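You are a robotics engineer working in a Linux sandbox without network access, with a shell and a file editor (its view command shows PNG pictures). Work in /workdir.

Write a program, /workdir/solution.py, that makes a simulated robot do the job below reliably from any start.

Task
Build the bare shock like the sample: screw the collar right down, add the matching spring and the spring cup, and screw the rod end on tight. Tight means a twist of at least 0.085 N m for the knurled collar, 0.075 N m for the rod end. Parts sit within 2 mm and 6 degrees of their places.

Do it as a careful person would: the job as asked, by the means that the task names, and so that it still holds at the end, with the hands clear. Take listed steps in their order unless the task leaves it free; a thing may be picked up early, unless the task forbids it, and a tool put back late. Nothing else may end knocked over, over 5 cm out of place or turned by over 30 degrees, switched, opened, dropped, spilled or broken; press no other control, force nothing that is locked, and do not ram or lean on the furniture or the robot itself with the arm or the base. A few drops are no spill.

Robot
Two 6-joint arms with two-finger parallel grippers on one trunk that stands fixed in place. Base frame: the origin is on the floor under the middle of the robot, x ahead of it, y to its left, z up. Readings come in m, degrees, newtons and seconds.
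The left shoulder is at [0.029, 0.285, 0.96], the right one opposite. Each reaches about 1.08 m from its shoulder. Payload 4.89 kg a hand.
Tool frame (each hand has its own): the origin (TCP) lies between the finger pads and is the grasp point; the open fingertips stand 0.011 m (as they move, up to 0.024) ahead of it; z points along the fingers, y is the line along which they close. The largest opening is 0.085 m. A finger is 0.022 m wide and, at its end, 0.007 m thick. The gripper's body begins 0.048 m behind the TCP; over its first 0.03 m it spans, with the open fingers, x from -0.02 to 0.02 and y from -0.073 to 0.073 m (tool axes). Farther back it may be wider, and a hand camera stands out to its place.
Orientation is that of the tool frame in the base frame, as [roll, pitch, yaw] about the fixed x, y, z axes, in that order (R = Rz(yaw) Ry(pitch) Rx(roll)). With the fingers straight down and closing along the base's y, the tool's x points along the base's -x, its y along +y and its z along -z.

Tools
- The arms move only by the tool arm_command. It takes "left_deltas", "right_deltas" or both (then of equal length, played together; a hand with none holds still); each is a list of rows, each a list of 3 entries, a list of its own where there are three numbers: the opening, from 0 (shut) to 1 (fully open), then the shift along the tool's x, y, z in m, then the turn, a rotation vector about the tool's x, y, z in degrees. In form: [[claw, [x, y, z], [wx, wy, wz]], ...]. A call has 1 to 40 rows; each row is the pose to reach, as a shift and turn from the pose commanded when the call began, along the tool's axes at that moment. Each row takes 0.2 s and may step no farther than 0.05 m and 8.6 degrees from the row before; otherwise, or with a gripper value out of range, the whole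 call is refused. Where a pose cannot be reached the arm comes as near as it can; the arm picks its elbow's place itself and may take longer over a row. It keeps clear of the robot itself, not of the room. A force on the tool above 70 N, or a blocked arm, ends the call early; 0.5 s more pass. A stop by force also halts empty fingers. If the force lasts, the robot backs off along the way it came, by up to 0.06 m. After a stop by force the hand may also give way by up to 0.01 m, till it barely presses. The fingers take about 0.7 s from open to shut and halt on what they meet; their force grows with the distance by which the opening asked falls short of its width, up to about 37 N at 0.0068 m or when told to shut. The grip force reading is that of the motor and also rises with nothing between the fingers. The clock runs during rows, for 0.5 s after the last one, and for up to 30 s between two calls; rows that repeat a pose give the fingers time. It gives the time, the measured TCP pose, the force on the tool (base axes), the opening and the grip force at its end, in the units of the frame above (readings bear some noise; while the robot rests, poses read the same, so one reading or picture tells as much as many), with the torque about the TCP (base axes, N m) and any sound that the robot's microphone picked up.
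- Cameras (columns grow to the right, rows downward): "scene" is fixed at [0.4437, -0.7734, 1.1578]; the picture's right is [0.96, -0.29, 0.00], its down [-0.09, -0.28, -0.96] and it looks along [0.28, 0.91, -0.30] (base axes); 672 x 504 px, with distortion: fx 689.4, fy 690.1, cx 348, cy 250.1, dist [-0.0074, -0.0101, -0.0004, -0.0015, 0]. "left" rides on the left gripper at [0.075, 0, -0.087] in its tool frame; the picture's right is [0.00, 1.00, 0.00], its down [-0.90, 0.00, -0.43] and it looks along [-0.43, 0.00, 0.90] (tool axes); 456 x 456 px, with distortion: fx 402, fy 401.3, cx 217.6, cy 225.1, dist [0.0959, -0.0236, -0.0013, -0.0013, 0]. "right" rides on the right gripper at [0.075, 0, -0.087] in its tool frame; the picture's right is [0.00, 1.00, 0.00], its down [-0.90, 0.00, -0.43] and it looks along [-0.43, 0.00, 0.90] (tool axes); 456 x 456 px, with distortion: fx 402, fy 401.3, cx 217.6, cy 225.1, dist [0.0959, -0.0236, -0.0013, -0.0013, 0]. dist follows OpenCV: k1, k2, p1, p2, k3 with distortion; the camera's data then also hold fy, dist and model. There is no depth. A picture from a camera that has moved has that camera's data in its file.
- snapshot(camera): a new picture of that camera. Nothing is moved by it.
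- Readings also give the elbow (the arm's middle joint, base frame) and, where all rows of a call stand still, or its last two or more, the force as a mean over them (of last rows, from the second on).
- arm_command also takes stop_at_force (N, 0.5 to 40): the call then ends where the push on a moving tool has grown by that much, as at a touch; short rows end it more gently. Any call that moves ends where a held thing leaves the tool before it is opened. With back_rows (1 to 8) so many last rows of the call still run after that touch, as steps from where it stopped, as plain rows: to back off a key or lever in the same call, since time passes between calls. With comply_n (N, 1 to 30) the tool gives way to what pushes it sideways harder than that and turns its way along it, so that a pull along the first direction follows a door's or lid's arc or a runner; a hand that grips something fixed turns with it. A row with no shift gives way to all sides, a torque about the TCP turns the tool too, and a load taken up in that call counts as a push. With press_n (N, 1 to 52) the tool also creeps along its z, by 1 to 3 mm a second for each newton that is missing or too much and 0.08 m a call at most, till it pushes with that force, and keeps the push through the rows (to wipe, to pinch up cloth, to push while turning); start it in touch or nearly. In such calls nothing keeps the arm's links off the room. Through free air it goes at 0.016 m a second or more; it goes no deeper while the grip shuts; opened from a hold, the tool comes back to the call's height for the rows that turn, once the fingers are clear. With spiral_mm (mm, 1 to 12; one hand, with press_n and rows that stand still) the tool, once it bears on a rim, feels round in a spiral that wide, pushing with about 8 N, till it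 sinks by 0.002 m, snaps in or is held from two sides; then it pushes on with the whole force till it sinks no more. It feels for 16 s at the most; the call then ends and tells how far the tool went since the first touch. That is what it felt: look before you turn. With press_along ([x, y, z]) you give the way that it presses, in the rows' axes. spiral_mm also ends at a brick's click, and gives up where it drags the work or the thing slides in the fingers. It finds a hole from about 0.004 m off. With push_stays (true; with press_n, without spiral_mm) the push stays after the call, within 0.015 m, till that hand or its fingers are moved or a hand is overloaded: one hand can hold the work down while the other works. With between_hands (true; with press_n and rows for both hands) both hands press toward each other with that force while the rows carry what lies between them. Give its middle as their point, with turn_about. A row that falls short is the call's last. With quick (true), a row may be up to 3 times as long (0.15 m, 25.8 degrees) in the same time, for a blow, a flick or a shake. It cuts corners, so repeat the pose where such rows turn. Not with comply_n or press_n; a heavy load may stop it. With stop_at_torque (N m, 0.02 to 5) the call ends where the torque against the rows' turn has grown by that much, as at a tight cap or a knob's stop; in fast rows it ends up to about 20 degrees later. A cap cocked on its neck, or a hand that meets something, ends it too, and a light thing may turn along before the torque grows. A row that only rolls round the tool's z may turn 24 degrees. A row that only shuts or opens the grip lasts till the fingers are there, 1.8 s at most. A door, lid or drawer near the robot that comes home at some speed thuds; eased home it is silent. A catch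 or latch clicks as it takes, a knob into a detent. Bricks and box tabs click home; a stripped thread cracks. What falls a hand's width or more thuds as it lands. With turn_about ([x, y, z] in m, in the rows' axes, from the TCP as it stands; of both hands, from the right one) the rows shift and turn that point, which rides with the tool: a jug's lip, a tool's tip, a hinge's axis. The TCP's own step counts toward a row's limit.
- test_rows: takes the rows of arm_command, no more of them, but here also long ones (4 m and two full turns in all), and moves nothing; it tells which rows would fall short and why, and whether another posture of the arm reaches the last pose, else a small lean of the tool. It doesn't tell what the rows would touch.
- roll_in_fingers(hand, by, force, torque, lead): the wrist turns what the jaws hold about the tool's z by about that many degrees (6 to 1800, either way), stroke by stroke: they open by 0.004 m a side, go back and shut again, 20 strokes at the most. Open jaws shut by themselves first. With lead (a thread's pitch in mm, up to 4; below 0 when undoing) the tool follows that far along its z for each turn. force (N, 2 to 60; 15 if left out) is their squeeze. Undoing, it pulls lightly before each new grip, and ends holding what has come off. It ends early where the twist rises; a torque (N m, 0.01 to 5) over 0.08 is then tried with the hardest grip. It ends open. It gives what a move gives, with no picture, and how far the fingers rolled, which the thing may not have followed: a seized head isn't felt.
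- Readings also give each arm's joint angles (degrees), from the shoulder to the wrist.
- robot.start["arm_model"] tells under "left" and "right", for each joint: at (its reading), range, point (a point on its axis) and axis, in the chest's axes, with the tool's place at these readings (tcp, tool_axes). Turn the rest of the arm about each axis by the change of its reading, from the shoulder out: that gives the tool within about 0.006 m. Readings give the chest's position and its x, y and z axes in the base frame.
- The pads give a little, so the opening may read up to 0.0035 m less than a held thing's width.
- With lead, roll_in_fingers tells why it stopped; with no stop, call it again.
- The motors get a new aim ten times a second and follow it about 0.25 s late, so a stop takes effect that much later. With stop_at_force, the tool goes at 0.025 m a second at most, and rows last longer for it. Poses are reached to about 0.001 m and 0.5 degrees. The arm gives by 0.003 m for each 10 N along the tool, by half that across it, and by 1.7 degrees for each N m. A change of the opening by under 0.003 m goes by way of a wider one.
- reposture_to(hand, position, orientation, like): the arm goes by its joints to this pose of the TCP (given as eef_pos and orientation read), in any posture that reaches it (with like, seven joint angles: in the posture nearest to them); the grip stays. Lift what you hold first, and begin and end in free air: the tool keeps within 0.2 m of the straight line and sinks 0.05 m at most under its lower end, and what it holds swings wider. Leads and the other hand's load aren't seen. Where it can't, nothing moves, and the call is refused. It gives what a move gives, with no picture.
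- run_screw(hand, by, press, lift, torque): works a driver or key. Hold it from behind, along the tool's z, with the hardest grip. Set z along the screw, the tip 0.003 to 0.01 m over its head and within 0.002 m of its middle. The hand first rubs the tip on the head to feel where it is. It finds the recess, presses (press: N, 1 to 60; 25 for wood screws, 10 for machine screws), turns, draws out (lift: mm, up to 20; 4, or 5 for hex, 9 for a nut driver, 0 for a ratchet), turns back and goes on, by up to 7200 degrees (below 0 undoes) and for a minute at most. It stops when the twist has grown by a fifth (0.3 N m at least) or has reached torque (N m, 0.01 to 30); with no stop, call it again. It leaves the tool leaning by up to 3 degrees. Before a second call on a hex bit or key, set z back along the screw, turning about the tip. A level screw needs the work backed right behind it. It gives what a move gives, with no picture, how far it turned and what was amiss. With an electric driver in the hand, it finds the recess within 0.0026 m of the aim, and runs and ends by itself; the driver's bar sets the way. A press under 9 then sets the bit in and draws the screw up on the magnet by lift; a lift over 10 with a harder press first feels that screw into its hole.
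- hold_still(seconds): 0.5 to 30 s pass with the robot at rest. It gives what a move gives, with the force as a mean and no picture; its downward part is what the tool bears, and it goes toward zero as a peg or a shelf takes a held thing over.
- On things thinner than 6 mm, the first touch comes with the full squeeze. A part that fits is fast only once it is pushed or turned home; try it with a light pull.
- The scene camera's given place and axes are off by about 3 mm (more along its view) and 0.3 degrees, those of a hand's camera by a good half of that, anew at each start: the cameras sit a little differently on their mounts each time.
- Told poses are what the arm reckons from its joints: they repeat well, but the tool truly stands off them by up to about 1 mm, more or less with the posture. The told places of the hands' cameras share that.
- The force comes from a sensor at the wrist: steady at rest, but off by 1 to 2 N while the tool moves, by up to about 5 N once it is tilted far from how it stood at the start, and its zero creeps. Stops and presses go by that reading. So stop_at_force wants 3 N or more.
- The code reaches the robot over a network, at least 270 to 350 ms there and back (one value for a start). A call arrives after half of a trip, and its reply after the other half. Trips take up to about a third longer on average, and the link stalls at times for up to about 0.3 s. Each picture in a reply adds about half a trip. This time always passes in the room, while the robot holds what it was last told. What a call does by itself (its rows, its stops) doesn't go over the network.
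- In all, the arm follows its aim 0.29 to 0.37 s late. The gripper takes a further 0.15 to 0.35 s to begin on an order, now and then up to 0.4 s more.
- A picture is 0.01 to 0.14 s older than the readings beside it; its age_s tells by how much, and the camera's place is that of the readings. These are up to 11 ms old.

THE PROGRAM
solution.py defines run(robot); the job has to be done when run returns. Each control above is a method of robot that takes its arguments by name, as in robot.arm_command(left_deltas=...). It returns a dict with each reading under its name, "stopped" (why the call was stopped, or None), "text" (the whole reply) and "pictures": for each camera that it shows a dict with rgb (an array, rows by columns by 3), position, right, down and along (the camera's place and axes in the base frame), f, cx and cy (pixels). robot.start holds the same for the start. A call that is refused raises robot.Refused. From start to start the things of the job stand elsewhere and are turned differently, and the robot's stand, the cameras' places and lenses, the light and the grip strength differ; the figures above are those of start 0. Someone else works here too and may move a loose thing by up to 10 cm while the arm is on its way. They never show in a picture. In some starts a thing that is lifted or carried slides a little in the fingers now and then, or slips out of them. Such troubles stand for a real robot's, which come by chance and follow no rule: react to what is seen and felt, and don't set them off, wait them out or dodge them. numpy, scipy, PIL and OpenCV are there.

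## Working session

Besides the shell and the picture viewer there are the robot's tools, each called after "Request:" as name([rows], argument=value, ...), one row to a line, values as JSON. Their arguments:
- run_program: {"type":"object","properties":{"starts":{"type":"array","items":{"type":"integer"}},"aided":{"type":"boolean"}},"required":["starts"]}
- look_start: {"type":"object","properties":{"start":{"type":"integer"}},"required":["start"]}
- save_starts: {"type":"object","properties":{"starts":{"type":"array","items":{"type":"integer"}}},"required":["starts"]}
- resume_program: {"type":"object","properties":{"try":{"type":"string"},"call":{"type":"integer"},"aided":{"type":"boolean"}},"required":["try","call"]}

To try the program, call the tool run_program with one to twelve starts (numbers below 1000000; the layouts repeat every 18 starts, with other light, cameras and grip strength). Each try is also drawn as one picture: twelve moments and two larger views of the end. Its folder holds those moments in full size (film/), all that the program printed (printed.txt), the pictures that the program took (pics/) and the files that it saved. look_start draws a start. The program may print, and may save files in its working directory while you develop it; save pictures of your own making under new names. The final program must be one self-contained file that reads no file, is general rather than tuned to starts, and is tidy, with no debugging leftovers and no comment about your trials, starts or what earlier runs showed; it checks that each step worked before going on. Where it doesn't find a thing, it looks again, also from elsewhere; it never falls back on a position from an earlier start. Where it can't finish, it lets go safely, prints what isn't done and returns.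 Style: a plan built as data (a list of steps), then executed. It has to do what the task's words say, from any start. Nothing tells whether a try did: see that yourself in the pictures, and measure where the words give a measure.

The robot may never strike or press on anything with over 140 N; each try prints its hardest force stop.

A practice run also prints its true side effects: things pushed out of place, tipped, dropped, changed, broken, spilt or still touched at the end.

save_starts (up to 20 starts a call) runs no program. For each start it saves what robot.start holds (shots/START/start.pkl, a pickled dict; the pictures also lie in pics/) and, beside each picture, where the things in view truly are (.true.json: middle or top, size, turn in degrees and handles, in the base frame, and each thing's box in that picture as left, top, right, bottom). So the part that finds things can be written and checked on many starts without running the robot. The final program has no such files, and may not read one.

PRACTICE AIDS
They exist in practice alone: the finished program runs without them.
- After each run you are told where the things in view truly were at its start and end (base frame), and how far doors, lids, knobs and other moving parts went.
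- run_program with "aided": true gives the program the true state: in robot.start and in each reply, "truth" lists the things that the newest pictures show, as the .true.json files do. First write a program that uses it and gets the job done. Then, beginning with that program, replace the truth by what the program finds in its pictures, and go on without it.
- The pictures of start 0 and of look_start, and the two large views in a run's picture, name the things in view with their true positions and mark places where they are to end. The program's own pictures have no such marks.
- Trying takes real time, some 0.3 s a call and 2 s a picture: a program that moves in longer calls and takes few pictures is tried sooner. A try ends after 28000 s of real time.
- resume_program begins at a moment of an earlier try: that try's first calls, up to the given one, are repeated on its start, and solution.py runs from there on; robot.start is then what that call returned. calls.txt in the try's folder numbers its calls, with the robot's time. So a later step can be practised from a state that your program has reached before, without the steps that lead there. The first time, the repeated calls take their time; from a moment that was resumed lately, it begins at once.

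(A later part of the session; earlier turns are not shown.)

```bash
cd /workdir/dev; cat p_head.py p_hand.py p_view.py
```

```text
"""Build the bare shock like the sample: collar, matching spring, spring cup, rod end."""
from collections import namedtuple
from contextlib import suppress
from dataclasses import dataclass
from itertools import combinations_with_replacement, takewhile

import cv2
import numpy as np
from scipy import ndimage
from scipy.optimize import least_squares
from scipy.spatial.transform import Rotation

UP = np.array([0.0, 0.0, 1.0])


class Trouble(Exception):
    """A step did not work out."""


def unit(vector):
    vector = np.asarray(vector, float)
    return vector / np.linalg.norm(vector, axis=-1, keepdims=True)


def turned(axis, degrees):
    return Rotation.from_rotvec(unit(axis) * np.radians(degrees)).as_matrix()


def level(degrees):
    """The horizontal unit vector with this bearing."""
    return np.array([np.cos(np.radians(degrees)), np.sin(np.radians(degrees)), 0.0])


def wrap(degrees, period=360.0):
    return (degrees + period / 2) % period - period / 2


def at_height(point, z):
    return np.array([point[0], point[1], z])


# ---------------------------------------------------------------- the hands

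FULL_OPENING = 0.085
TIP = 0.024             # the nearly shut fingertips stand this far ahead of the TCP
PAD = 0.011             # half the width of a finger
LEANS = range(0, 31, 2)
WRIST_RANGE = 160.0     # the roll that is used to either side of the wrist's middle


class Pose(namedtuple("Pose", "tips heading lean")):
    """The point between the fingertips, the bearing that the camera faces, and the fingers' lean that way."""

    @property
    def axes(self):
        return turned(UP, self.heading) @ turned([0, 1, 0], -self.lean) @ np.diag([-1.0, 1.0, -1.0])

    @property
    def tcp(self):
        return self.tips - TIP * self.axes[:, 2]

    def shifted(self, by):
        return self._replace(tips=self.tips + by)

    def at(self, z):
        return self._replace(tips=at_height(self.tips, z))


def between(start, end, step=0.03, turn=8.0):
    """Poses in even steps from one pose to another, the last included."""
    swing, tilt = end.heading - start.heading, end.lean - start.lean
    count = max(1, int(np.ceil(max(np.linalg.norm(end.tips - start.tips) / step, np.hypot(swing, tilt) / turn))))
    return [Pose(start.tips + (end.tips - start.tips) * s, start.heading + swing * s, start.lean + tilt * s)
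            for s in np.arange(1, count + 1) / count]


class Hand:
    """One arm with its gripper and camera, moved by absolute poses."""

    def __init__(self, robot, side):
        self.robot, self.side, self.reading = robot, side, robot.start
        model = robot.start["arm_model"][side]
        points, across = np.array(model["point"]), np.array(model["axis"][1])
        self.base = points[0] + robot.start["chest position"]
        self.offset = (points[5] - points[0]) @ across
        self.span = sum(np.linalg.norm(np.cross(points[b] - points[a], across)) for a, b in ((1, 3), (3, 4)))
        tool = np.array(model["tool_axes"][2])
        self.tool_length = (model["tcp"] - points[5]) @ tool
        self.wrist_link = np.linalg.norm(np.cross(points[6] - points[5], tool))
        self.opening = min(self.width, FULL_OPENING)
        picture = robot.start["pictures"][side]
        left, _, right = np.linalg.svd([picture["right"], picture["down"], picture["along"]])
        self.mount = ((picture["position"] - self.read("eef_pos")) @ self.axes, left @ right @ self.axes)
        self.pose = Pose(np.zeros(3), 0.0, 0.0)
        self.take_measured()
        self.rest = Pose(self.base * [0, 0.7, 1] + [0.55, 0, 0.04], 0.0, 0.0)

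    def read(self, name):
        return np.array(self.reading[f"{self.side}_{name}"], float)

    @property
    def width(self):
        return float(self.read("grip_width"))

    @property
    def axes(self):
        return Rotation.from_euler("xyz", self.read("orientation"), degrees=True).as_matrix()

    @property
    def tips(self):
        return self.read("eef_pos") + TIP * self.axes[:, 2]

    @property
    def twist(self):
        """The torque that resists a clockwise turn; taken about the tool's z, it is free of the force's drift."""
        return -float(self.read("ft_torque") @ self.axes[:, 2] / -self.axes[2, 2])

    def azimuth(self, pose):
        """The bearing of the plane in which the arm bends."""
        wrist = pose.tcp - self.tool_length * pose.axes[:, 2] - self.base
        return np.degrees(np.arctan2(wrist[1], wrist[0]) - np.arcsin(self.offset / np.hypot(*wrist[:2])))

    def slack(self, pose):
        """How far the arm is from being stretched out in this pose."""
        tool, azimuth = pose.axes[:, 2], self.azimuth(pose)
        if abs(pose.heading - azimuth) > WRIST_RANGE + 5:
            return -1.0
        forearm_end = (pose.tcp - self.tool_length * tool
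                       - self.wrist_link * unit(np.cross(tool, level(azimuth + 90))))
        return self.span - np.sqrt(np.sum((forearm_end - self.base) ** 2) - self.offset ** 2)

    def outward(self, point):
        """The heading that points straight away from the arm's base."""
        return float(np.degrees(np.arctan2(point[1] - self.base[1], point[0] - self.base[0])))

    def take_measured(self):
        axes = self.axes
        heading = self.pose.heading + wrap(np.degrees(np.arctan2(-axes[0, 1], axes[1, 1])) - self.pose.heading)
        self.pose = Pose(self.tips, heading, float(np.degrees(np.arctan2(-axes[2, 0], -axes[2, 2]))))
        self.aim = (self.read("eef_pos"), axes)

    def play(self, rows, free=False, **options):
        """Run rows of (opening, pose); returns why they were stopped, if they were."""
        for first in range(0, len(rows), 40):
            place, axes = self.aim
            batch = rows[first:first + 40]
            deltas = [[float(np.clip(opening / FULL_OPENING, 0, 1)), (axes.T @ (pose.tcp - place)).tolist(),
                       np.degrees(Rotation.from_matrix(axes.T @ pose.axes).as_rotvec()).tolist()]
                      for opening, pose in batch]
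            self.reading = self.robot.arm_command(**{f"{self.side}_deltas": deltas}, **options)
            self.opening, self.pose = batch[-1]
            self.aim = (self.pose.tcp, self.pose.axes)
            if self.reading["stopped"] or "press_n" in options:
                self.take_measured()
                return self.reading["stopped"]
        if free:
            self.correct_aim()
        return None

    def correct_aim(self):
        """In free air the measured pose tells what is being commanded, which a stop leaves uncertain."""
        place, axes = self.aim
        shift = self.read("eef_pos") - place
        turn = Rotation.from_matrix(self.axes @ axes.T).as_rotvec()
        if np.linalg.norm(shift) < 0.008:
            gain = 1.0 if np.linalg.norm(shift) > 0.0012 or np.linalg.norm(turn) > 0.01 else 0.5
            self.aim = (place + gain * shift, Rotation.from_rotvec(gain * turn).as_matrix() @ axes)

    def path(self, poses, step=0.03):
        path, last = [], self.pose
        for pose in poses:
            rolls = np.allclose(pose.tips, last.tips) and pose.lean == last.lean == 0 and abs(pose.heading - last.heading) > 30
            path += [last] + between(last, pose, step, 22.0) if rolls else between(last, pose, step, 7.5)
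            last = pose
        return path

    def route(self, goal):
        """Poses that lead to a goal: straight, or by way of a place where the wrist is free to turn."""
        if all(self.slack(pose) > 0 for pose in self.path([goal])):
            return [goal]
        near = at_height(self.base + 0.75 * level(self.outward(goal.tips)), goal.tips[2])
        return [Pose(near, self.pose.heading, 0), Pose(near, goal.heading, 0), goal]

    def move(self, *poses, opening=None, step=0.03, free=True):
        """Go through the poses, where nothing should be in the way."""
        opening = self.opening if opening is None else opening
        stopped = self.play([(opening, pose) for pose in self.path(poses, step) + [poses[-1]]], free)
        if stopped:
            raise Trouble(f"the {self.side} hand was stopped: {stopped}")

    def feel(self, pose, force, step=0.005):
        """Go toward a pose until something pushes back; returns whether something did."""
        return bool(self.play([(self.opening, row) for row in self.path([pose], step) + [pose]], stop_at_force=force))

    def grip(self, opening):
        self.play([(opening, self.pose)])

    @property
    def grips_something(self):
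        return self.width > self.opening + 0.002

    def release(self):
        if self.grips_something:
            self.grip(self.width + 0.009)

    def reaches(self, pose):
        return self.slack(pose) > 0.008

    def least_lean(self, tips, heading=None):
        """The pose at this point that is the most upright within reach, if there is one."""
        heading = self.outward(tips) if heading is None else heading
        return next((pose for pose in (Pose(tips, heading, lean) for lean in LEANS) if self.reaches(pose)), None)

    def snapshot(self):
        return self.robot.snapshot(camera=self.side)["pictures"][self.side]

    def look(self, picture=None):
        return View(picture or self.snapshot(), self.mount, self.read("eef_pos"), self.axes, self.width)


# ---------------------------------------------------------------- pictures

class View:
    """A hand camera's picture, balanced so that the table is white, with the camera's place."""

    def __init__(self, picture, mount, tcp=np.zeros(3), tool=np.eye(3), width=None):
        self.tcp, self.tool = tcp, tool
        self.eye, self.axes = tcp + tool @ mount[0], mount[1] @ tool.T
        self.focal = np.array([picture["f"], picture.get("fy", picture["f"])])
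        self.middle = np.array([picture["cx"], picture["cy"]])
        self.distortion = np.array(picture.get("dist", np.zeros(5)), float)
        rgb = np.asarray(picture["rgb"], np.float32)
        grey = rgb.mean(axis=2)
        low, high = np.percentile(grey, [70, 92])
        self.colour = cv2.GaussianBlur(rgb / np.median(rgb[(grey >= low) & (grey <= high)], axis=0), (0, 0), 0.6)
        self.tone = self.colour.mean(axis=2)
        self.tint = (self.colour - self.tone[..., None]) / (self.tone[..., None] + 0.1)
        self.clear = np.zeros(grey.shape, bool)
        self.clear[1:-1, 1:-1] = True
        if width is not None:
            self.hide_fingers(width)

    def project(self, points):
        local = (points - self.eye) @ self.axes.T
        flat = np.clip(local[..., :2] / np.maximum(local[..., 2:], 1e-3), -1.2, 1.2)
        k1, k2, p1, p2, k3 = self.distortion
        r = np.sum(flat ** 2, axis=-1, keepdims=True)
        skew = np.array([p2, p1])
        bent = flat * (1 + r * (k1 + r * (k2 + r * k3)) + 2 * flat @ skew[:, None]) + r * skew
        return bent * self.focal + self.middle

    def on_plane(self, pixel, z):
        flat = (np.asarray(pixel, float) - self.middle) / self.focal
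        straight = cv2.undistortPoints(flat.reshape(1, 1, 2), np.eye(3), self.distortion).ravel()
        ray = np.append(straight, 1.0) @ self.axes
        return self.eye + ray * (z - self.eye[2]) / ray[2]

    def scale(self, point):
        """Pixels to the metre at a point."""
        return self.focal[0] / ((point - self.eye) @ self.axes[2])

    def filled(self, points):
        """The mask of the convex body round these points."""
        mask = np.zeros(self.tone.shape, np.uint8)
        cv2.fillConvexPoly(mask, cv2.convexHull(np.round(self.project(points)).astype(np.int32)), 1)
        return mask > 0

    def hide_fingers(self, width):
        half, tip = width / 2, np.interp(width, [0.035, 0.06, FULL_OPENING], [TIP, 0.019, 0.011])
        finger = [(0.012, half - 0.001, tip), (0.012, half + 0.010, tip),
                  (0.015, half - 0.001, tip - 0.07), (0.016, half + 0.024, tip - 0.035)]
        link = [(0.016, half + 0.01, tip - 0.036), (0.02, 0.075, -0.022), (0.02, 0.075, -0.05), (0.02, half, -0.05)]
        for corners in (finger, link):
            for side in (-1, 1):
                body = np.array([(x * face, y * side, z) for x, y, z in corners for face in (-1, 1)])
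                self.clear &= ~self.filled(self.tcp + body @ self.tool.T)

    @staticmethod
    def sample(image, pixels):
        grid = pixels.reshape(len(pixels), -1, 2).astype(np.float32)
        values = cv2.remap(image.astype(np.float32), grid[..., 0], grid[..., 1], cv2.INTER_LINEAR)
        return values.reshape(pixels.shape[:-1] + image.shape[2:])

    def shows(self, points):
        return self.sample(self.clear, self.project(points)) > 0.99

    def coloured(self, tint):
        """The mask of what has this tint; without a tint, of what is black."""
        if tint is None:
            ground = cv2.morphologyEx(self.tone, cv2.MORPH_CLOSE, np.ones((61, 61), np.uint8))
            return self.tone < 0.5 * cv2.GaussianBlur(ground, (0, 0), 4)
        along = self.tint @ unit(tint)
        return (along > 0.3) & (along > 0.85 * np.linalg.norm(self.tint, axis=2))

    def plan(self, z, cell):
        """The picture laid flat on a level plane: the cells' places, their tones, and which of them are seen."""
        height, width = self.tone.shape
        corners = np.array([self.on_plane((u, v), z) for u in (0, width) for v in (0, 0.8 * height)])
        low, high = np.maximum(corners.min(axis=0), self.eye - 0.3), np.minimum(corners.max(axis=0), self.eye + 0.3)
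        x, y = np.meshgrid(np.arange(low[0], high[0], cell), np.arange(low[1], high[1], cell))
        places = np.stack([x, y, np.full(x.shape, z)], axis=-1)
        return places, self.sample(self.tone, self.project(places)), self.shows(places)
```

```bash
cd /workdir/dev; cat p_fit.py p_shapes.py
```

```text
# ---------------------------------------------------------------- fitting shapes to pictures

class Drum(namedtuple("Drum", "radius bottom top")):
    """An upright cylinder on the z axis."""

    def edges(self, eye):
        count = int(np.clip(self.radius * 4000, 16, 48))
        angles = np.arange(count) * 2 * np.pi / count
        out = np.stack([np.cos(angles), np.sin(angles), 0 * angles], axis=1)
        points = [out * self.radius + UP * z for z in (self.bottom, self.top)]
        ways = [np.cross(UP, out)] * 2
        heights = np.arange(self.bottom + 0.001, self.top - 0.0005, 0.001)[:, None]
        if np.hypot(*eye[:2]) > 2 * self.radius:
            for sign in (-1, 1):
                graze = np.arctan2(eye[1], eye[0]) + sign * np.arccos(self.radius / np.hypot(*eye[:2]))
                points.append(level(np.degrees(graze)) * self.radius + UP * heights)
                ways.append(UP + 0 * heights)
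        return np.vstack(points), np.vstack(ways)

    def depth(self, points):
        """How deep points lie inside; below zero, how far outside."""
        z = points[..., 2]
        return np.minimum(self.radius - np.hypot(points[..., 0], points[..., 1]),
                          np.minimum(z - self.bottom, self.top - z))


class Slab(namedtuple("Slab", "front back half_width bottom top")):
    """A box that lies across the x axis."""

    def edges(self, eye):
        corners = np.array([[self.front, -self.half_width, self.top], [self.front, self.half_width, self.top],
                            [self.back, self.half_width, self.top], [self.back, -self.half_width, self.top]])
        points, ways = [], []
        for start, end in zip(corners, np.roll(corners, 1, axis=0)):
            shares = np.linspace(0.08, 0.92, int(np.linalg.norm(end - start) / 0.002))[:, None]
            points.append(start + (end - start) * shares)
            ways.append(unit(end - start) + 0 * shares)
        return np.vstack(points), np.vstack(ways)

    def depth(self, points):
        x, y, z = np.moveaxis(points, -1, 0)
        return np.min([x - self.front, self.back - x, self.half_width - np.abs(y), z - self.bottom, self.top - z], axis=0)


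class Wire(namedtuple("Wire", "lines")):
    """Straight edges that hide nothing."""

    def edges(self, eye):
        points = [np.linspace(start, end, 10) for start, end in self.lines]
        return np.vstack(points), np.vstack([unit(row[-1] - row[0]) + 0 * row for row in points])

    def depth(self, points):
        return np.full(points.shape[:-1], -1.0)


def seen_edges(view, solids, place, axes):
    """Points on the solids' edges that the camera sees, in the solids' frame, and the edges' normals in the picture."""
    eye = (view.eye - place) @ axes
    points, ways = (np.vstack(parts) for parts in zip(*(solid.edges(eye) for solid in solids)))
    sight = points[:, None] + unit(eye - points)[:, None] * np.geomspace(0.0008, 0.11, 40)[:, None]
    seen = np.all([solid.depth(sight).max(axis=1) < 0.0001 for solid in solids], axis=0)
    seen &= view.shows(place + points @ axes.T)
    points, ways = points[seen], ways[seen]
    along = view.project(place + (points + 0.0002 * ways) @ axes.T) - view.project(place + points @ axes.T)
    return points, unit(along[:, ::-1] * [1, -1] + 1e-12)


def nearest_edges(view, pixels, normals, reach):
    """For each pixel the clearest edge along its normal, and a weight for it."""
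    offsets = np.arange(-reach - 1, reach + 1.01, 0.5)
    line = pixels[:, None] + normals[:, None] * offsets[:, None]
    beside = normals[:, None, ::-1] * [1, -1]
    tones = np.mean([view.sample(view.tone, line + beside * shift) for shift in (-1, 0, 1)], axis=0)
    slope = np.abs(tones[:, 2:] - tones[:, :-2])
    peaks = (slope[:, 1:-1] >= slope[:, :-2]) & (slope[:, 1:-1] > slope[:, 2:])
    merit = peaks * np.sqrt(slope[:, 1:-1]) * np.exp(-0.5 * (offsets[2:-2] / reach) ** 2)
    best, rows = merit.argmax(axis=1), np.arange(len(pixels))
    before, peak, after = (slope[rows, best + k] for k in range(3))
    offset = offsets[best + 2] + 0.25 * (after - before) / np.maximum(2 * peak - before - after, 1e-6)
    found = peaks[rows, best]
    return pixels + normals * (offset * found)[:, None], found * np.clip(peak / 0.02 - 0.3, 0, 1)


def best_shift(views, solids, place, axes, shifts):
    """Of many shifts of the solids, the one that lays their edges on the clearest edges of the pictures."""
    merit = np.zeros(len(shifts))
    for view in views:
        points, normals = seen_edges(view, solids, place, axes)
        slopes = np.dstack(np.gradient(view.tone)[::-1])
        for point, normal in zip(place + points @ axes.T, normals):
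            merit += np.sqrt(np.abs(view.sample(slopes, view.project(point + shifts)) @ normal))
    return shifts[merit.argmax()]


def lattice(reaches, steps):
    """All shifts within these reaches along x, y and z."""
    lines = [np.arange(-reach, reach + step / 2, step) for reach, step in zip(reaches, steps)]
    return np.stack(np.meshgrid(*lines), axis=-1).reshape(-1, 3)


def fit_edges(views, solids, frame, start, spread, reaches=(5, 3, 2, 1.5)):
    """Fit solids to pictures. frame(values) gives their place and axes; spread is each value's uncertainty.

    Returns the values and the share of the edges that the pictures bear out."""
    values, start, spread = np.array(start, float), np.array(start, float), np.array(spread, float)

    def misses(values, matches):
        place, axes = frame(values)
        return np.concatenate([np.sum((view.project(place + points @ axes.T) - targets) * normals, axis=1)
                               for view, (points, normals, targets, _) in zip(views, matches)])

    for reach in reaches:
        place, axes = frame(values)
        matches = []
        for view in views:
            points, normals = seen_edges(view, solids, place, axes)
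            if len(points) < 12:
                return values, 0.0
            matches.append((points, normals, *nearest_edges(view, view.project(place + points @ axes.T), normals, reach)))
        clarity = np.concatenate([match[3] for match in matches])
        for _ in range(4):
            miss = misses(values, matches)
            slopes = np.stack([misses(values + 0.01 * step, matches) - miss for step in np.diag(spread)], axis=1) / 0.01
            weighted = slopes.T * clarity / (1 + (miss / (0.3 * reach)) ** 2)
            values -= spread * np.linalg.solve(weighted @ slopes + np.eye(len(values)),
                                               weighted @ miss + (values - start) / spread)
    return values, float(np.mean(clarity * (np.abs(misses(values, matches)) < 0.9)))


def level_matches(view, z, cell, shapes):
    """Where flat shapes, each given as edge points and directions, match the picture on a level plane.

    Returns (score, place, number of the shape), the best first."""
    places, tones, seen = view.plan(z, cell)
    slope = cv2.Sobel(tones, cv2.CV_32F, 1, 0) + 1j * cv2.Sobel(tones, cv2.CV_32F, 0, 1)
    field = slope ** 2 / (np.abs(slope) ** 2 + 0.12 ** 2) * ndimage.binary_erosion(seen)
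    scores = []
    for points, ways in shapes:
        cells = np.round(points[:, :2] / cell).astype(int)
        reach = np.abs(cells).max()
        stencil = np.zeros((2 * reach + 1, 2 * reach + 1), complex)
        np.add.at(stencil, (cells[:, 1] + reach, cells[:, 0] + reach), -(ways[:, 0] + 1j * ways[:, 1]) ** 2 / len(cells))
        scores.append(sum(cv2.filter2D(side(field), -1, side(stencil), borderType=cv2.BORDER_CONSTANT)
                          for side in (np.real, np.imag)))
    best, which = np.max(scores, axis=0), np.argmax(scores, axis=0)
    peaks = (best == ndimage.maximum_filter(best, 21)) & (best > 0.2)
    return sorted(zip(best[peaks], places[peaks], which[peaks]), key=lambda match: -match[0])


COMPASS = np.array([level(bearing)[:2] for bearing in range(0, 360, 10)])


def extents(pixels):
    """How far an outline reaches in each direction."""
    return np.max(pixels @ COMPASS.T, axis=0)


def fit_outline(view, outline, hull, z, yaws):
    """Lay a convex body, resting at height z, into an outline; returns its place, its yaw and the misfit in m."""
    target, middle = extents(outline), hull.mean(axis=0)
    place = at_height(view.on_plane(outline.mean(axis=0), z + middle[2]), z)

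    def misses(values):
        points = at_height(values, z) + hull @ turned(UP, values[2]).T
        return np.append(extents(view.project(points)) + values[3] - target, 2.0 * (values[3] + 0.7))

    def shape_miss(yaw):
        miss = misses([*place[:2], yaw, -0.7])[:-1]
        return np.linalg.norm(miss - COMPASS @ (COMPASS.T @ miss) * 2 / len(COMPASS))

    fits = [least_squares(misses, [*place[:2], yaw, -0.7], x_scale=[0.001, 0.001, 10, 1], loss="soft_l1", max_nfev=15)
            for yaw in sorted(yaws, key=shape_miss)[:3]]
    best = min(fits, key=lambda fit: fit.cost)
    return at_height(best.x, z), best.x[2], float(np.sqrt(np.mean(best.fun ** 2)) / view.scale(place))


# ---------------------------------------------------------------- the things of the job

def open_pads():
    """The edges of both finger pads that a hand's camera sees when the gripper is wide open, in the tool frame."""
    lines = np.array([[(11, 6.6, -6), (11, 6.6, -34)], [(11, 1.5, -6), (11, 1.5, -34)],
                      [(-11, 0, -7), (-11, 0, -35)], [(-6, 0, 0), (6, 0, 0)], [(11, 1.5, -3.5), (11, 5.5, -3.5)],
                      [(11, 2, -37.4), (11, 5.5, -37.4)]]) / 1000 + [0, 0.0427, 0.011]
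    return Wire(np.vstack([lines, lines * [1, -1, 1]]))


def calibrate(mount, pictures):
    """Correct a camera's mount by where its pictures show the wide open fingers; also returns how well they fit."""
    views, (eye, axes) = [View(picture, mount) for picture in pictures], mount

    def frame(values):
        turn = Rotation.from_rotvec(values[3:]).as_matrix()
        return eye + values[:3] - turn @ eye, turn

    shift = best_shift(views, [open_pads()], np.zeros(3), np.eye(3), lattice([0.005, 0.005, 0.01], [0.0004, 0.0003, 0.0008]))
    values, share = fit_edges(views, [open_pads()], frame, [*shift, 0, 0, 0], [0.003] * 6, (2, 1.5, 1.5))
    place, turn = frame(values)
    return ((eye - place) @ turn, axes @ turn), share


PLATE = Slab(-0.0313, 0.0313, 0.0446, 0.0, 0.0178)
LABEL = Slab(-0.0292, -0.0151, 0.0351, 0.0, 0.018)
SHOCK = [Slab(-0.0115, 0.0115, 0.0159, 0.0178, 0.0265), Drum(0.0115, 0.0273, 0.0346), Drum(0.0074, 0.0346, 0.0644),
         Drum(0.005, 0.0685, 0.0688), Drum(0.002, 0.0688, 0.0885)]
```

```bash
cd /workdir/dev; cat p_find.py p_bench.py
```

```text
SHAFT_TIP = 0.09

Stand = namedtuple("Stand", "place yaw")


def fit_stand(view, guess, fitted=(), height_spread=0.0001):
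    """The stand near a guess, with the solids fitted so far, and how well the picture bears it out."""
    def frame(values):
        axes = Rotation.from_rotvec([*values[4:], 0]).as_matrix() @ turned(UP, values[3])
        return values[:3] + (UP - axes[:, 2]) * SHAFT_TIP, axes

    solids = [PLATE, LABEL, *SHOCK, *fitted]
    shift = best_shift([view], solids, guess.place, turned(UP, guess.yaw), lattice([0.004, 0.004, 0], [0.0005] * 3))
    values, share = fit_edges([view], solids, frame, [*(guess.place + shift), guess.yaw, 0, 0],
                              [0.003, 0.003, height_spread, 3, 0.002, 0.002], (4, 3, 2, 1.5))
    return Stand(values[:3], values[3]), share


def find_stands(view, table, height_spread=0.0001):
    """All stands in a picture, each with the tint of its spring, or None if it has none."""
    points, ways = (np.vstack(parts) for parts in zip(PLATE.edges(UP), LABEL.edges(UP)))
    yaws = np.arange(-180, 180, 4)
    shapes = [(points @ turned(UP, yaw).T, ways @ turned(UP, yaw).T) for yaw in yaws]
    found = []
    for _, place, which in level_matches(view, table + PLATE.top, 0.0015, shapes)[:5]:
        guess = Stand(at_height(place, table), yaws[which])
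        facing = np.degrees(np.arctan2(*(view.eye - place)[1::-1]))
        coils = np.array([guess.place + level(facing + side) * 0.009 + UP * z
                          for side in range(-60, 61, 20) for z in np.linspace(0.052, 0.072, 9)])
        if view.shows(coils).mean() < 0.5:
            continue
        tint = np.median(view.sample(view.tint, view.project(coils[view.shows(coils)])), axis=0)
        sprung = np.linalg.norm(tint) > 0.3
        stand, share = fit_stand(view, guess, solids_of(PARTS) if sprung else (), height_spread)
        if share > 0.66 and all(np.linalg.norm(stand.place - other.place) > 0.06 for other, _ in found):
            found.append((stand, tint if sprung else None))
    return found


def rings(*sizes):
    """Points on level circles, each given by its radius and height."""
    return np.array([level(bearing) * radius + UP * z for radius, z in sizes for bearing in range(0, 360, 10)])


Sighting = namedtuple("Sighting", "place rest yaw misfit")
Thread = namedtuple("Thread", "pitch turns hold step nudge tight")


@dataclass(eq=False)
class Part:
    """A part of the shock. Its own frame has its foot at the origin and its axis along z."""
    name: str
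    hull: np.ndarray        # points on its outside
    solids: list            # what gives it edges in a picture
    width: float            # between the fingers
    hold: float             # the fingertips' height over its foot as it is carried
    entry: float            # its foot's height over the table where it meets the shock,
    seat: float             # where a push leaves it,
    home: float             # and where it belongs
    grip: float = 0.0       # the opening that is asked for to hold it
    tint: object = None     # None for black and for bare metal
    thread: Thread = None

    @property
    def height(self):
        return self.hull[:, 2].max()

    def resting(self, rest):
        """Its hull as it rests on a table with its middle over the origin; lying, its top end points along x."""
        axes = {"upright": np.eye(3), "lying": np.roll(np.eye(3), 1, axis=1), "upturned": np.diag([1, -1, -1])}[rest]
        points = (self.hull - UP * self.height / 2) @ axes
        return points - UP * points[:, 2].min()

    def symmetry(self, rest):
        """The turn about the vertical after which it looks the same; zero if it does so after any."""
        return 180 * ((rest == "lying") + (self is ROD_END))

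    def hull_at(self, sighting):
        return sighting.place + self.resting(sighting.rest) @ turned(UP, sighting.yaw).T

    def solids_at(self, height):
        return [solid._replace(bottom=solid.bottom + height, top=solid.top + height) for solid in self.solids]


COLLAR = Part("collar", rings((0.0125, 0), (0.0125, 0.008)), [Drum(0.0125, 0, 0.008)],
              width=0.025, hold=0.002, entry=0.069, seat=0.041, home=0.036, tint=np.array([2.0, -1.0, -1.0]),
              thread=Thread(pitch=0.00125, turns=4, hold=0.001, step=15, nudge=4, tight=0.085))
SPRING = Part("spring", rings((0.01, 0), (0.01, 0.032)), [Drum(0.01, 0, 0.032)],
              width=0.02, hold=0.014, entry=0.069, seat=0.044, home=0.044, grip=0.013)
CUP = Part("spring cup", rings((0.008, 0), (0.0115, 0.003), (0.0115, 0.0105)),
           [Drum(0.0111, 0.003, 0.0105), Drum(0.0021, 0.0104, 0.0105)],
           width=0.023, hold=0.004, entry=0.09, seat=0.073, home=0.073)
ROD_END = Part("rod end", np.vstack([rings((0.0055, 0), (0.0055, 0.011)),
                                     rings((0.0065, -0.0035), (0.0065, 0.0035))[:, [0, 2, 1]] + UP * 0.017]),
               [Drum(0.0055, 0, 0.011)], width=0.011, hold=0.006, entry=0.09, seat=0.087, home=0.083,
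               thread=Thread(pitch=0.0007, turns=6, hold=0.0135, step=30, nudge=7.5, tight=0.075))
UPTURNED_CUP = [Drum(0.0111, 0, 0.0075), Drum(0.008, 0.0075, 0.0105), Drum(0.0021, 0.0104, 0.0105)]
PARTS = [COLLAR, SPRING, CUP, ROD_END]


def solids_of(parts):
    return [solid for part in parts for solid in part.solids_at(part.home)]


def find_by_outline(view, part, floor):
    """Where a picture shows a coloured or black part; floor(place) is the height of what lies under it."""
    mask = cv2.morphologyEx((view.coloured(part.tint) & view.clear).astype(np.uint8), cv2.MORPH_CLOSE, np.ones((3, 3)))
    hidden = ndimage.binary_dilation(~view.clear)
    size = np.linalg.norm(np.ptp(part.hull, axis=0))
    for contour in cv2.findContours(mask, cv2.RETR_LIST, cv2.CHAIN_APPROX_NONE)[0]:
        outline = contour[:, 0]
        if cv2.contourArea(contour, True) > -60 or hidden[outline[:, 1], outline[:, 0]].any():
            continue
        place = view.on_plane(outline.mean(axis=0), floor(view.eye) + part.height / 2)
        if 0.3 * size < np.max(extents(outline) + extents(-outline)) / view.scale(place) < 1.2 * size:
            for rest in ("upright", "lying"):
                yaws = range(0, 360, 10) if part is ROD_END or rest == "lying" else [0]
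                foot, yaw, misfit = fit_outline(view, outline, part.resting(rest), floor(place), yaws)
                if mask[view.filled(part.hull_at(Sighting(foot, rest, yaw, 0)))].mean() > (0.7 if part is ROD_END else 0.4):
                    yield Sighting(foot, rest, yaw, misfit / 0.0006)


def find_cup(view, table, floor):
    """Where a picture shows a round, uncoloured face of the cup's size with a dark hole in it."""
    shape = tuple(np.vstack(parts) for parts in zip(*(solid.edges(UP) for solid in CUP.solids)))
    for z in (table, table + PLATE.top):
        for _, top, _ in level_matches(view, z + CUP.height, 0.0007, [shape])[:8]:
            hole, face = (view.project(top + rings((radius, 0))) for radius in (0.0007, 0.005))
            if (floor(top) != z or np.linalg.norm(view.sample(view.tint, face), axis=1).mean() > 0.15
                    or view.sample(view.tone, hole).mean() > 0.8 * np.percentile(view.sample(view.tone, face), 15)):
                continue
            for rest, solids in (("upright", CUP.solids), ("upturned", UPTURNED_CUP)):
                values, share = fit_edges([view], solids, lambda values: (at_height(values, z), np.eye(3)),
                                          top[:2], [0.003, 0.003], (3, 2, 1.5))
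                if view.shows(at_height(values, z) + CUP.hull).mean() > 0.9:
                    yield Sighting(at_height(values, z), rest, 0.0, (1 - share) / 0.65)


def sits_at(view, part, foot):
    """Whether a side view shows a part's colour down to this foot; of the cup, whether it hides the spring's top."""
    if part is CUP:
        return view.coloured(SPRING.tint)[view.filled(foot + rings((0.009, 0.0055), (0.009, 0.0105)))].mean() < 0.025
    facing = np.degrees(np.arctan2(*(view.eye - foot)[1::-1]))
    heights, needed = (np.linspace(0.001, 0.01, 10), 0.5) if part is SPRING else (np.linspace(0.001, 0.003, 5), 0.8)
    band = np.array([foot + level(facing + side) * part.width / 2 + UP * z for side in range(-30, 31, 10) for z in heights])
    colour = view.tone < 0.35 if part is ROD_END else view.coloured(part.tint)
    return view.sample(colour, view.project(band)).mean() > needed

# ---------------------------------------------------------------- what is known of the bench

USUAL_TABLE = 0.74      # where the search for the table's height begins
CELL = 0.004


def block(xs, ys, zs, step):
    """Points that fill a box, given its limits along x, y and z."""
    lines = [np.linspace(low, high, int(np.ceil(abs(high - low) / step)) + 1) for low, high in (xs, ys, zs)]
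    return np.stack(np.meshgrid(*lines), axis=-1).reshape(-1, 3)


def gripper_points(opening):
    """Points on the gripper and its camera, in the tool's axes from the fingertips."""
    half = opening / 2
    side = np.vstack([block((-PAD, PAD), (half, half + 0.0075), (0, -0.008), 0.008),
                      block((-PAD, PAD), (half + 0.007, half + 0.014), (-0.01, -0.03), 0.011),
                      block((-0.018, 0.018), (half, half + 0.03), (-0.04, -0.04), 0.012),
                      block((-0.02, 0.02), (half + 0.02, 0.07), (-0.055, -0.1), 0.023)])
    return np.vstack([side, side * [1, -1, 1], rings((0.04, -0.1), (0.045, -0.15), (0.05, -0.2))[::3],
                      block((-0.06, 0.1), (-0.025, 0.025), (-0.1, -0.125), 0.027)])


class Bench:
    """The table's height, both stands, the loose parts, and a map of where the table is bare."""

    def __init__(self):
        self.table = USUAL_TABLE
        self.stand = self.sample = None
        self.loose, self.first_places, self.fitted = {}, {}, []
        self.cells = np.stack(np.meshgrid(np.arange(0.4, 1.2, CELL), np.arange(-0.5, 0.5, CELL), [0.0]), axis=-1)[:, :, 0]
        self.covered, self.bare = np.zeros((2, *self.cells.shape[:2]), bool)

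    def stands(self):
        return [stand for stand in (self.stand, self.sample) if stand is not None]

    def floor(self, place):
        """The height of what a thing at this place rests on."""
        over = any(PLATE.depth(at_height((place - stand.place) @ turned(UP, stand.yaw), 0.01)) > 0 for stand in self.stands())
        return self.table + PLATE.top * over

    def on_stand(self, stand, points):
        return at_height(stand.place, self.table) + points @ turned(UP, stand.yaw).T

    def shock_hull(self, stand):
        done = stand is self.sample or ROD_END in self.fitted
        return self.on_stand(stand, rings((0.021, PLATE.top), (0.021, 0.027), (0.014, 0.084), (0.008, 0.09 + 0.018 * done)))

    def note_stands(self, view):
        for stand, tint in find_stands(view, self.table, 0.005 if self.stand is None else 0.0001):
            if tint is not None and self.sample is None:
                self.sample, SPRING.tint = stand, tint
            elif tint is None and self.stand is None or self.sample and np.linalg.norm(stand.place - self.sample.place) > 0.06:
                self.stand, self.table = stand, stand.place[2]

    def note_parts(self, view):
        """Take in where a picture shows loose parts and bare table; returns the parts that it shows."""
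        for stand in self.stands():
            view.clear &= ~view.filled(self.shock_hull(stand))
        shown = []
        for part in PARTS:
            if part in self.fitted or part is SPRING and part.tint is None:
                continue
            sightings = find_cup(view, self.table, self.floor) if part is CUP else find_by_outline(view, part, self.floor)
            best = min(sightings, key=lambda sighting: sighting.misfit, default=None)
            known = self.loose.get(part)
            if known and view.shows(part.hull_at(known)).all():
                del self.loose[part]
            if best and best.misfit < 1 and (part not in self.loose or best.misfit < known.misfit + 0.25):
                self.loose[part] = best
                self.first_places.setdefault(part, best.place)
                shown.append(part)
        for part, sighting in self.loose.items():
            view.clear &= ~ndimage.binary_dilation(view.filled(part.hull_at(sighting)), iterations=4)
        for stand in self.stands():
            view.clear &= ~view.filled(self.on_stand(stand, block((-0.034, 0.034), (-0.047, 0.047), (0, 0.02), 1)))
        cells = self.cells + UP * self.table
        tones = view.sample(view.tone * (np.linalg.norm(view.tint, axis=2) < 0.17), view.project(cells))
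        seen = view.shows(cells) & (np.linalg.norm(cells - view.eye, axis=2) < 0.4)
        self.covered |= seen & (tones < 0.4)
        self.bare |= seen & (tones > 0.65)
        return shown

    def spots(self):
        """Places that are surely on the table: where the parts first stood, and halfway between those."""
        pairs = combinations_with_replacement(self.first_places.values(), 2)
        return [at_height((one + other) / 2, self.table) for one, other in pairs]

    def obstacles(self, near, apart_from=None):
        """The top points of what stands near a place. Thin things of unknown kind count as low, bulky ones as tall."""
        covered = self.covered & ~self.bare
        for part, sighting in self.loose.items():
            covered &= np.linalg.norm((self.cells - sighting.place)[..., :2], axis=2) > 0.004 + part.width / 2
        bulky = ndimage.binary_opening(covered, np.ones((10, 10)))
        rim = covered & ~ndimage.binary_erosion(bulky)
        points = [(self.cells + UP * (self.table + np.where(bulky, 0.11, 0.035))[..., None])[rim]]
        points += [part.hull_at(sighting) for part, sighting in self.loose.items() if part is not apart_from]
        for stand in self.stands():
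            points.append(self.on_stand(stand, block((-0.032, 0.032), (-0.045, 0.045), (PLATE.top,) * 2, CELL)))
            if stand is not apart_from:
                points.append(self.shock_hull(stand))
        points = np.vstack(points)
        return points[np.linalg.norm((points - near)[:, :2], axis=1) < 0.25]


def clearance(pose, opening, obstacles):
    """How near the hand comes to the obstacles on its way straight down to a pose."""
    points = pose.tips + gripper_points(opening) @ pose.axes.T
    points = points[points[:, 2] < obstacles[:, 2].max(initial=0) + 0.02]
    gaps = (points[:, None] - obstacles).astype(np.float32)
    gaps[..., 2] = np.maximum(gaps[..., 2], 0)
    return float(np.sqrt(np.sum(gaps ** 2, axis=2).min(initial=0.02 ** 2)))
```

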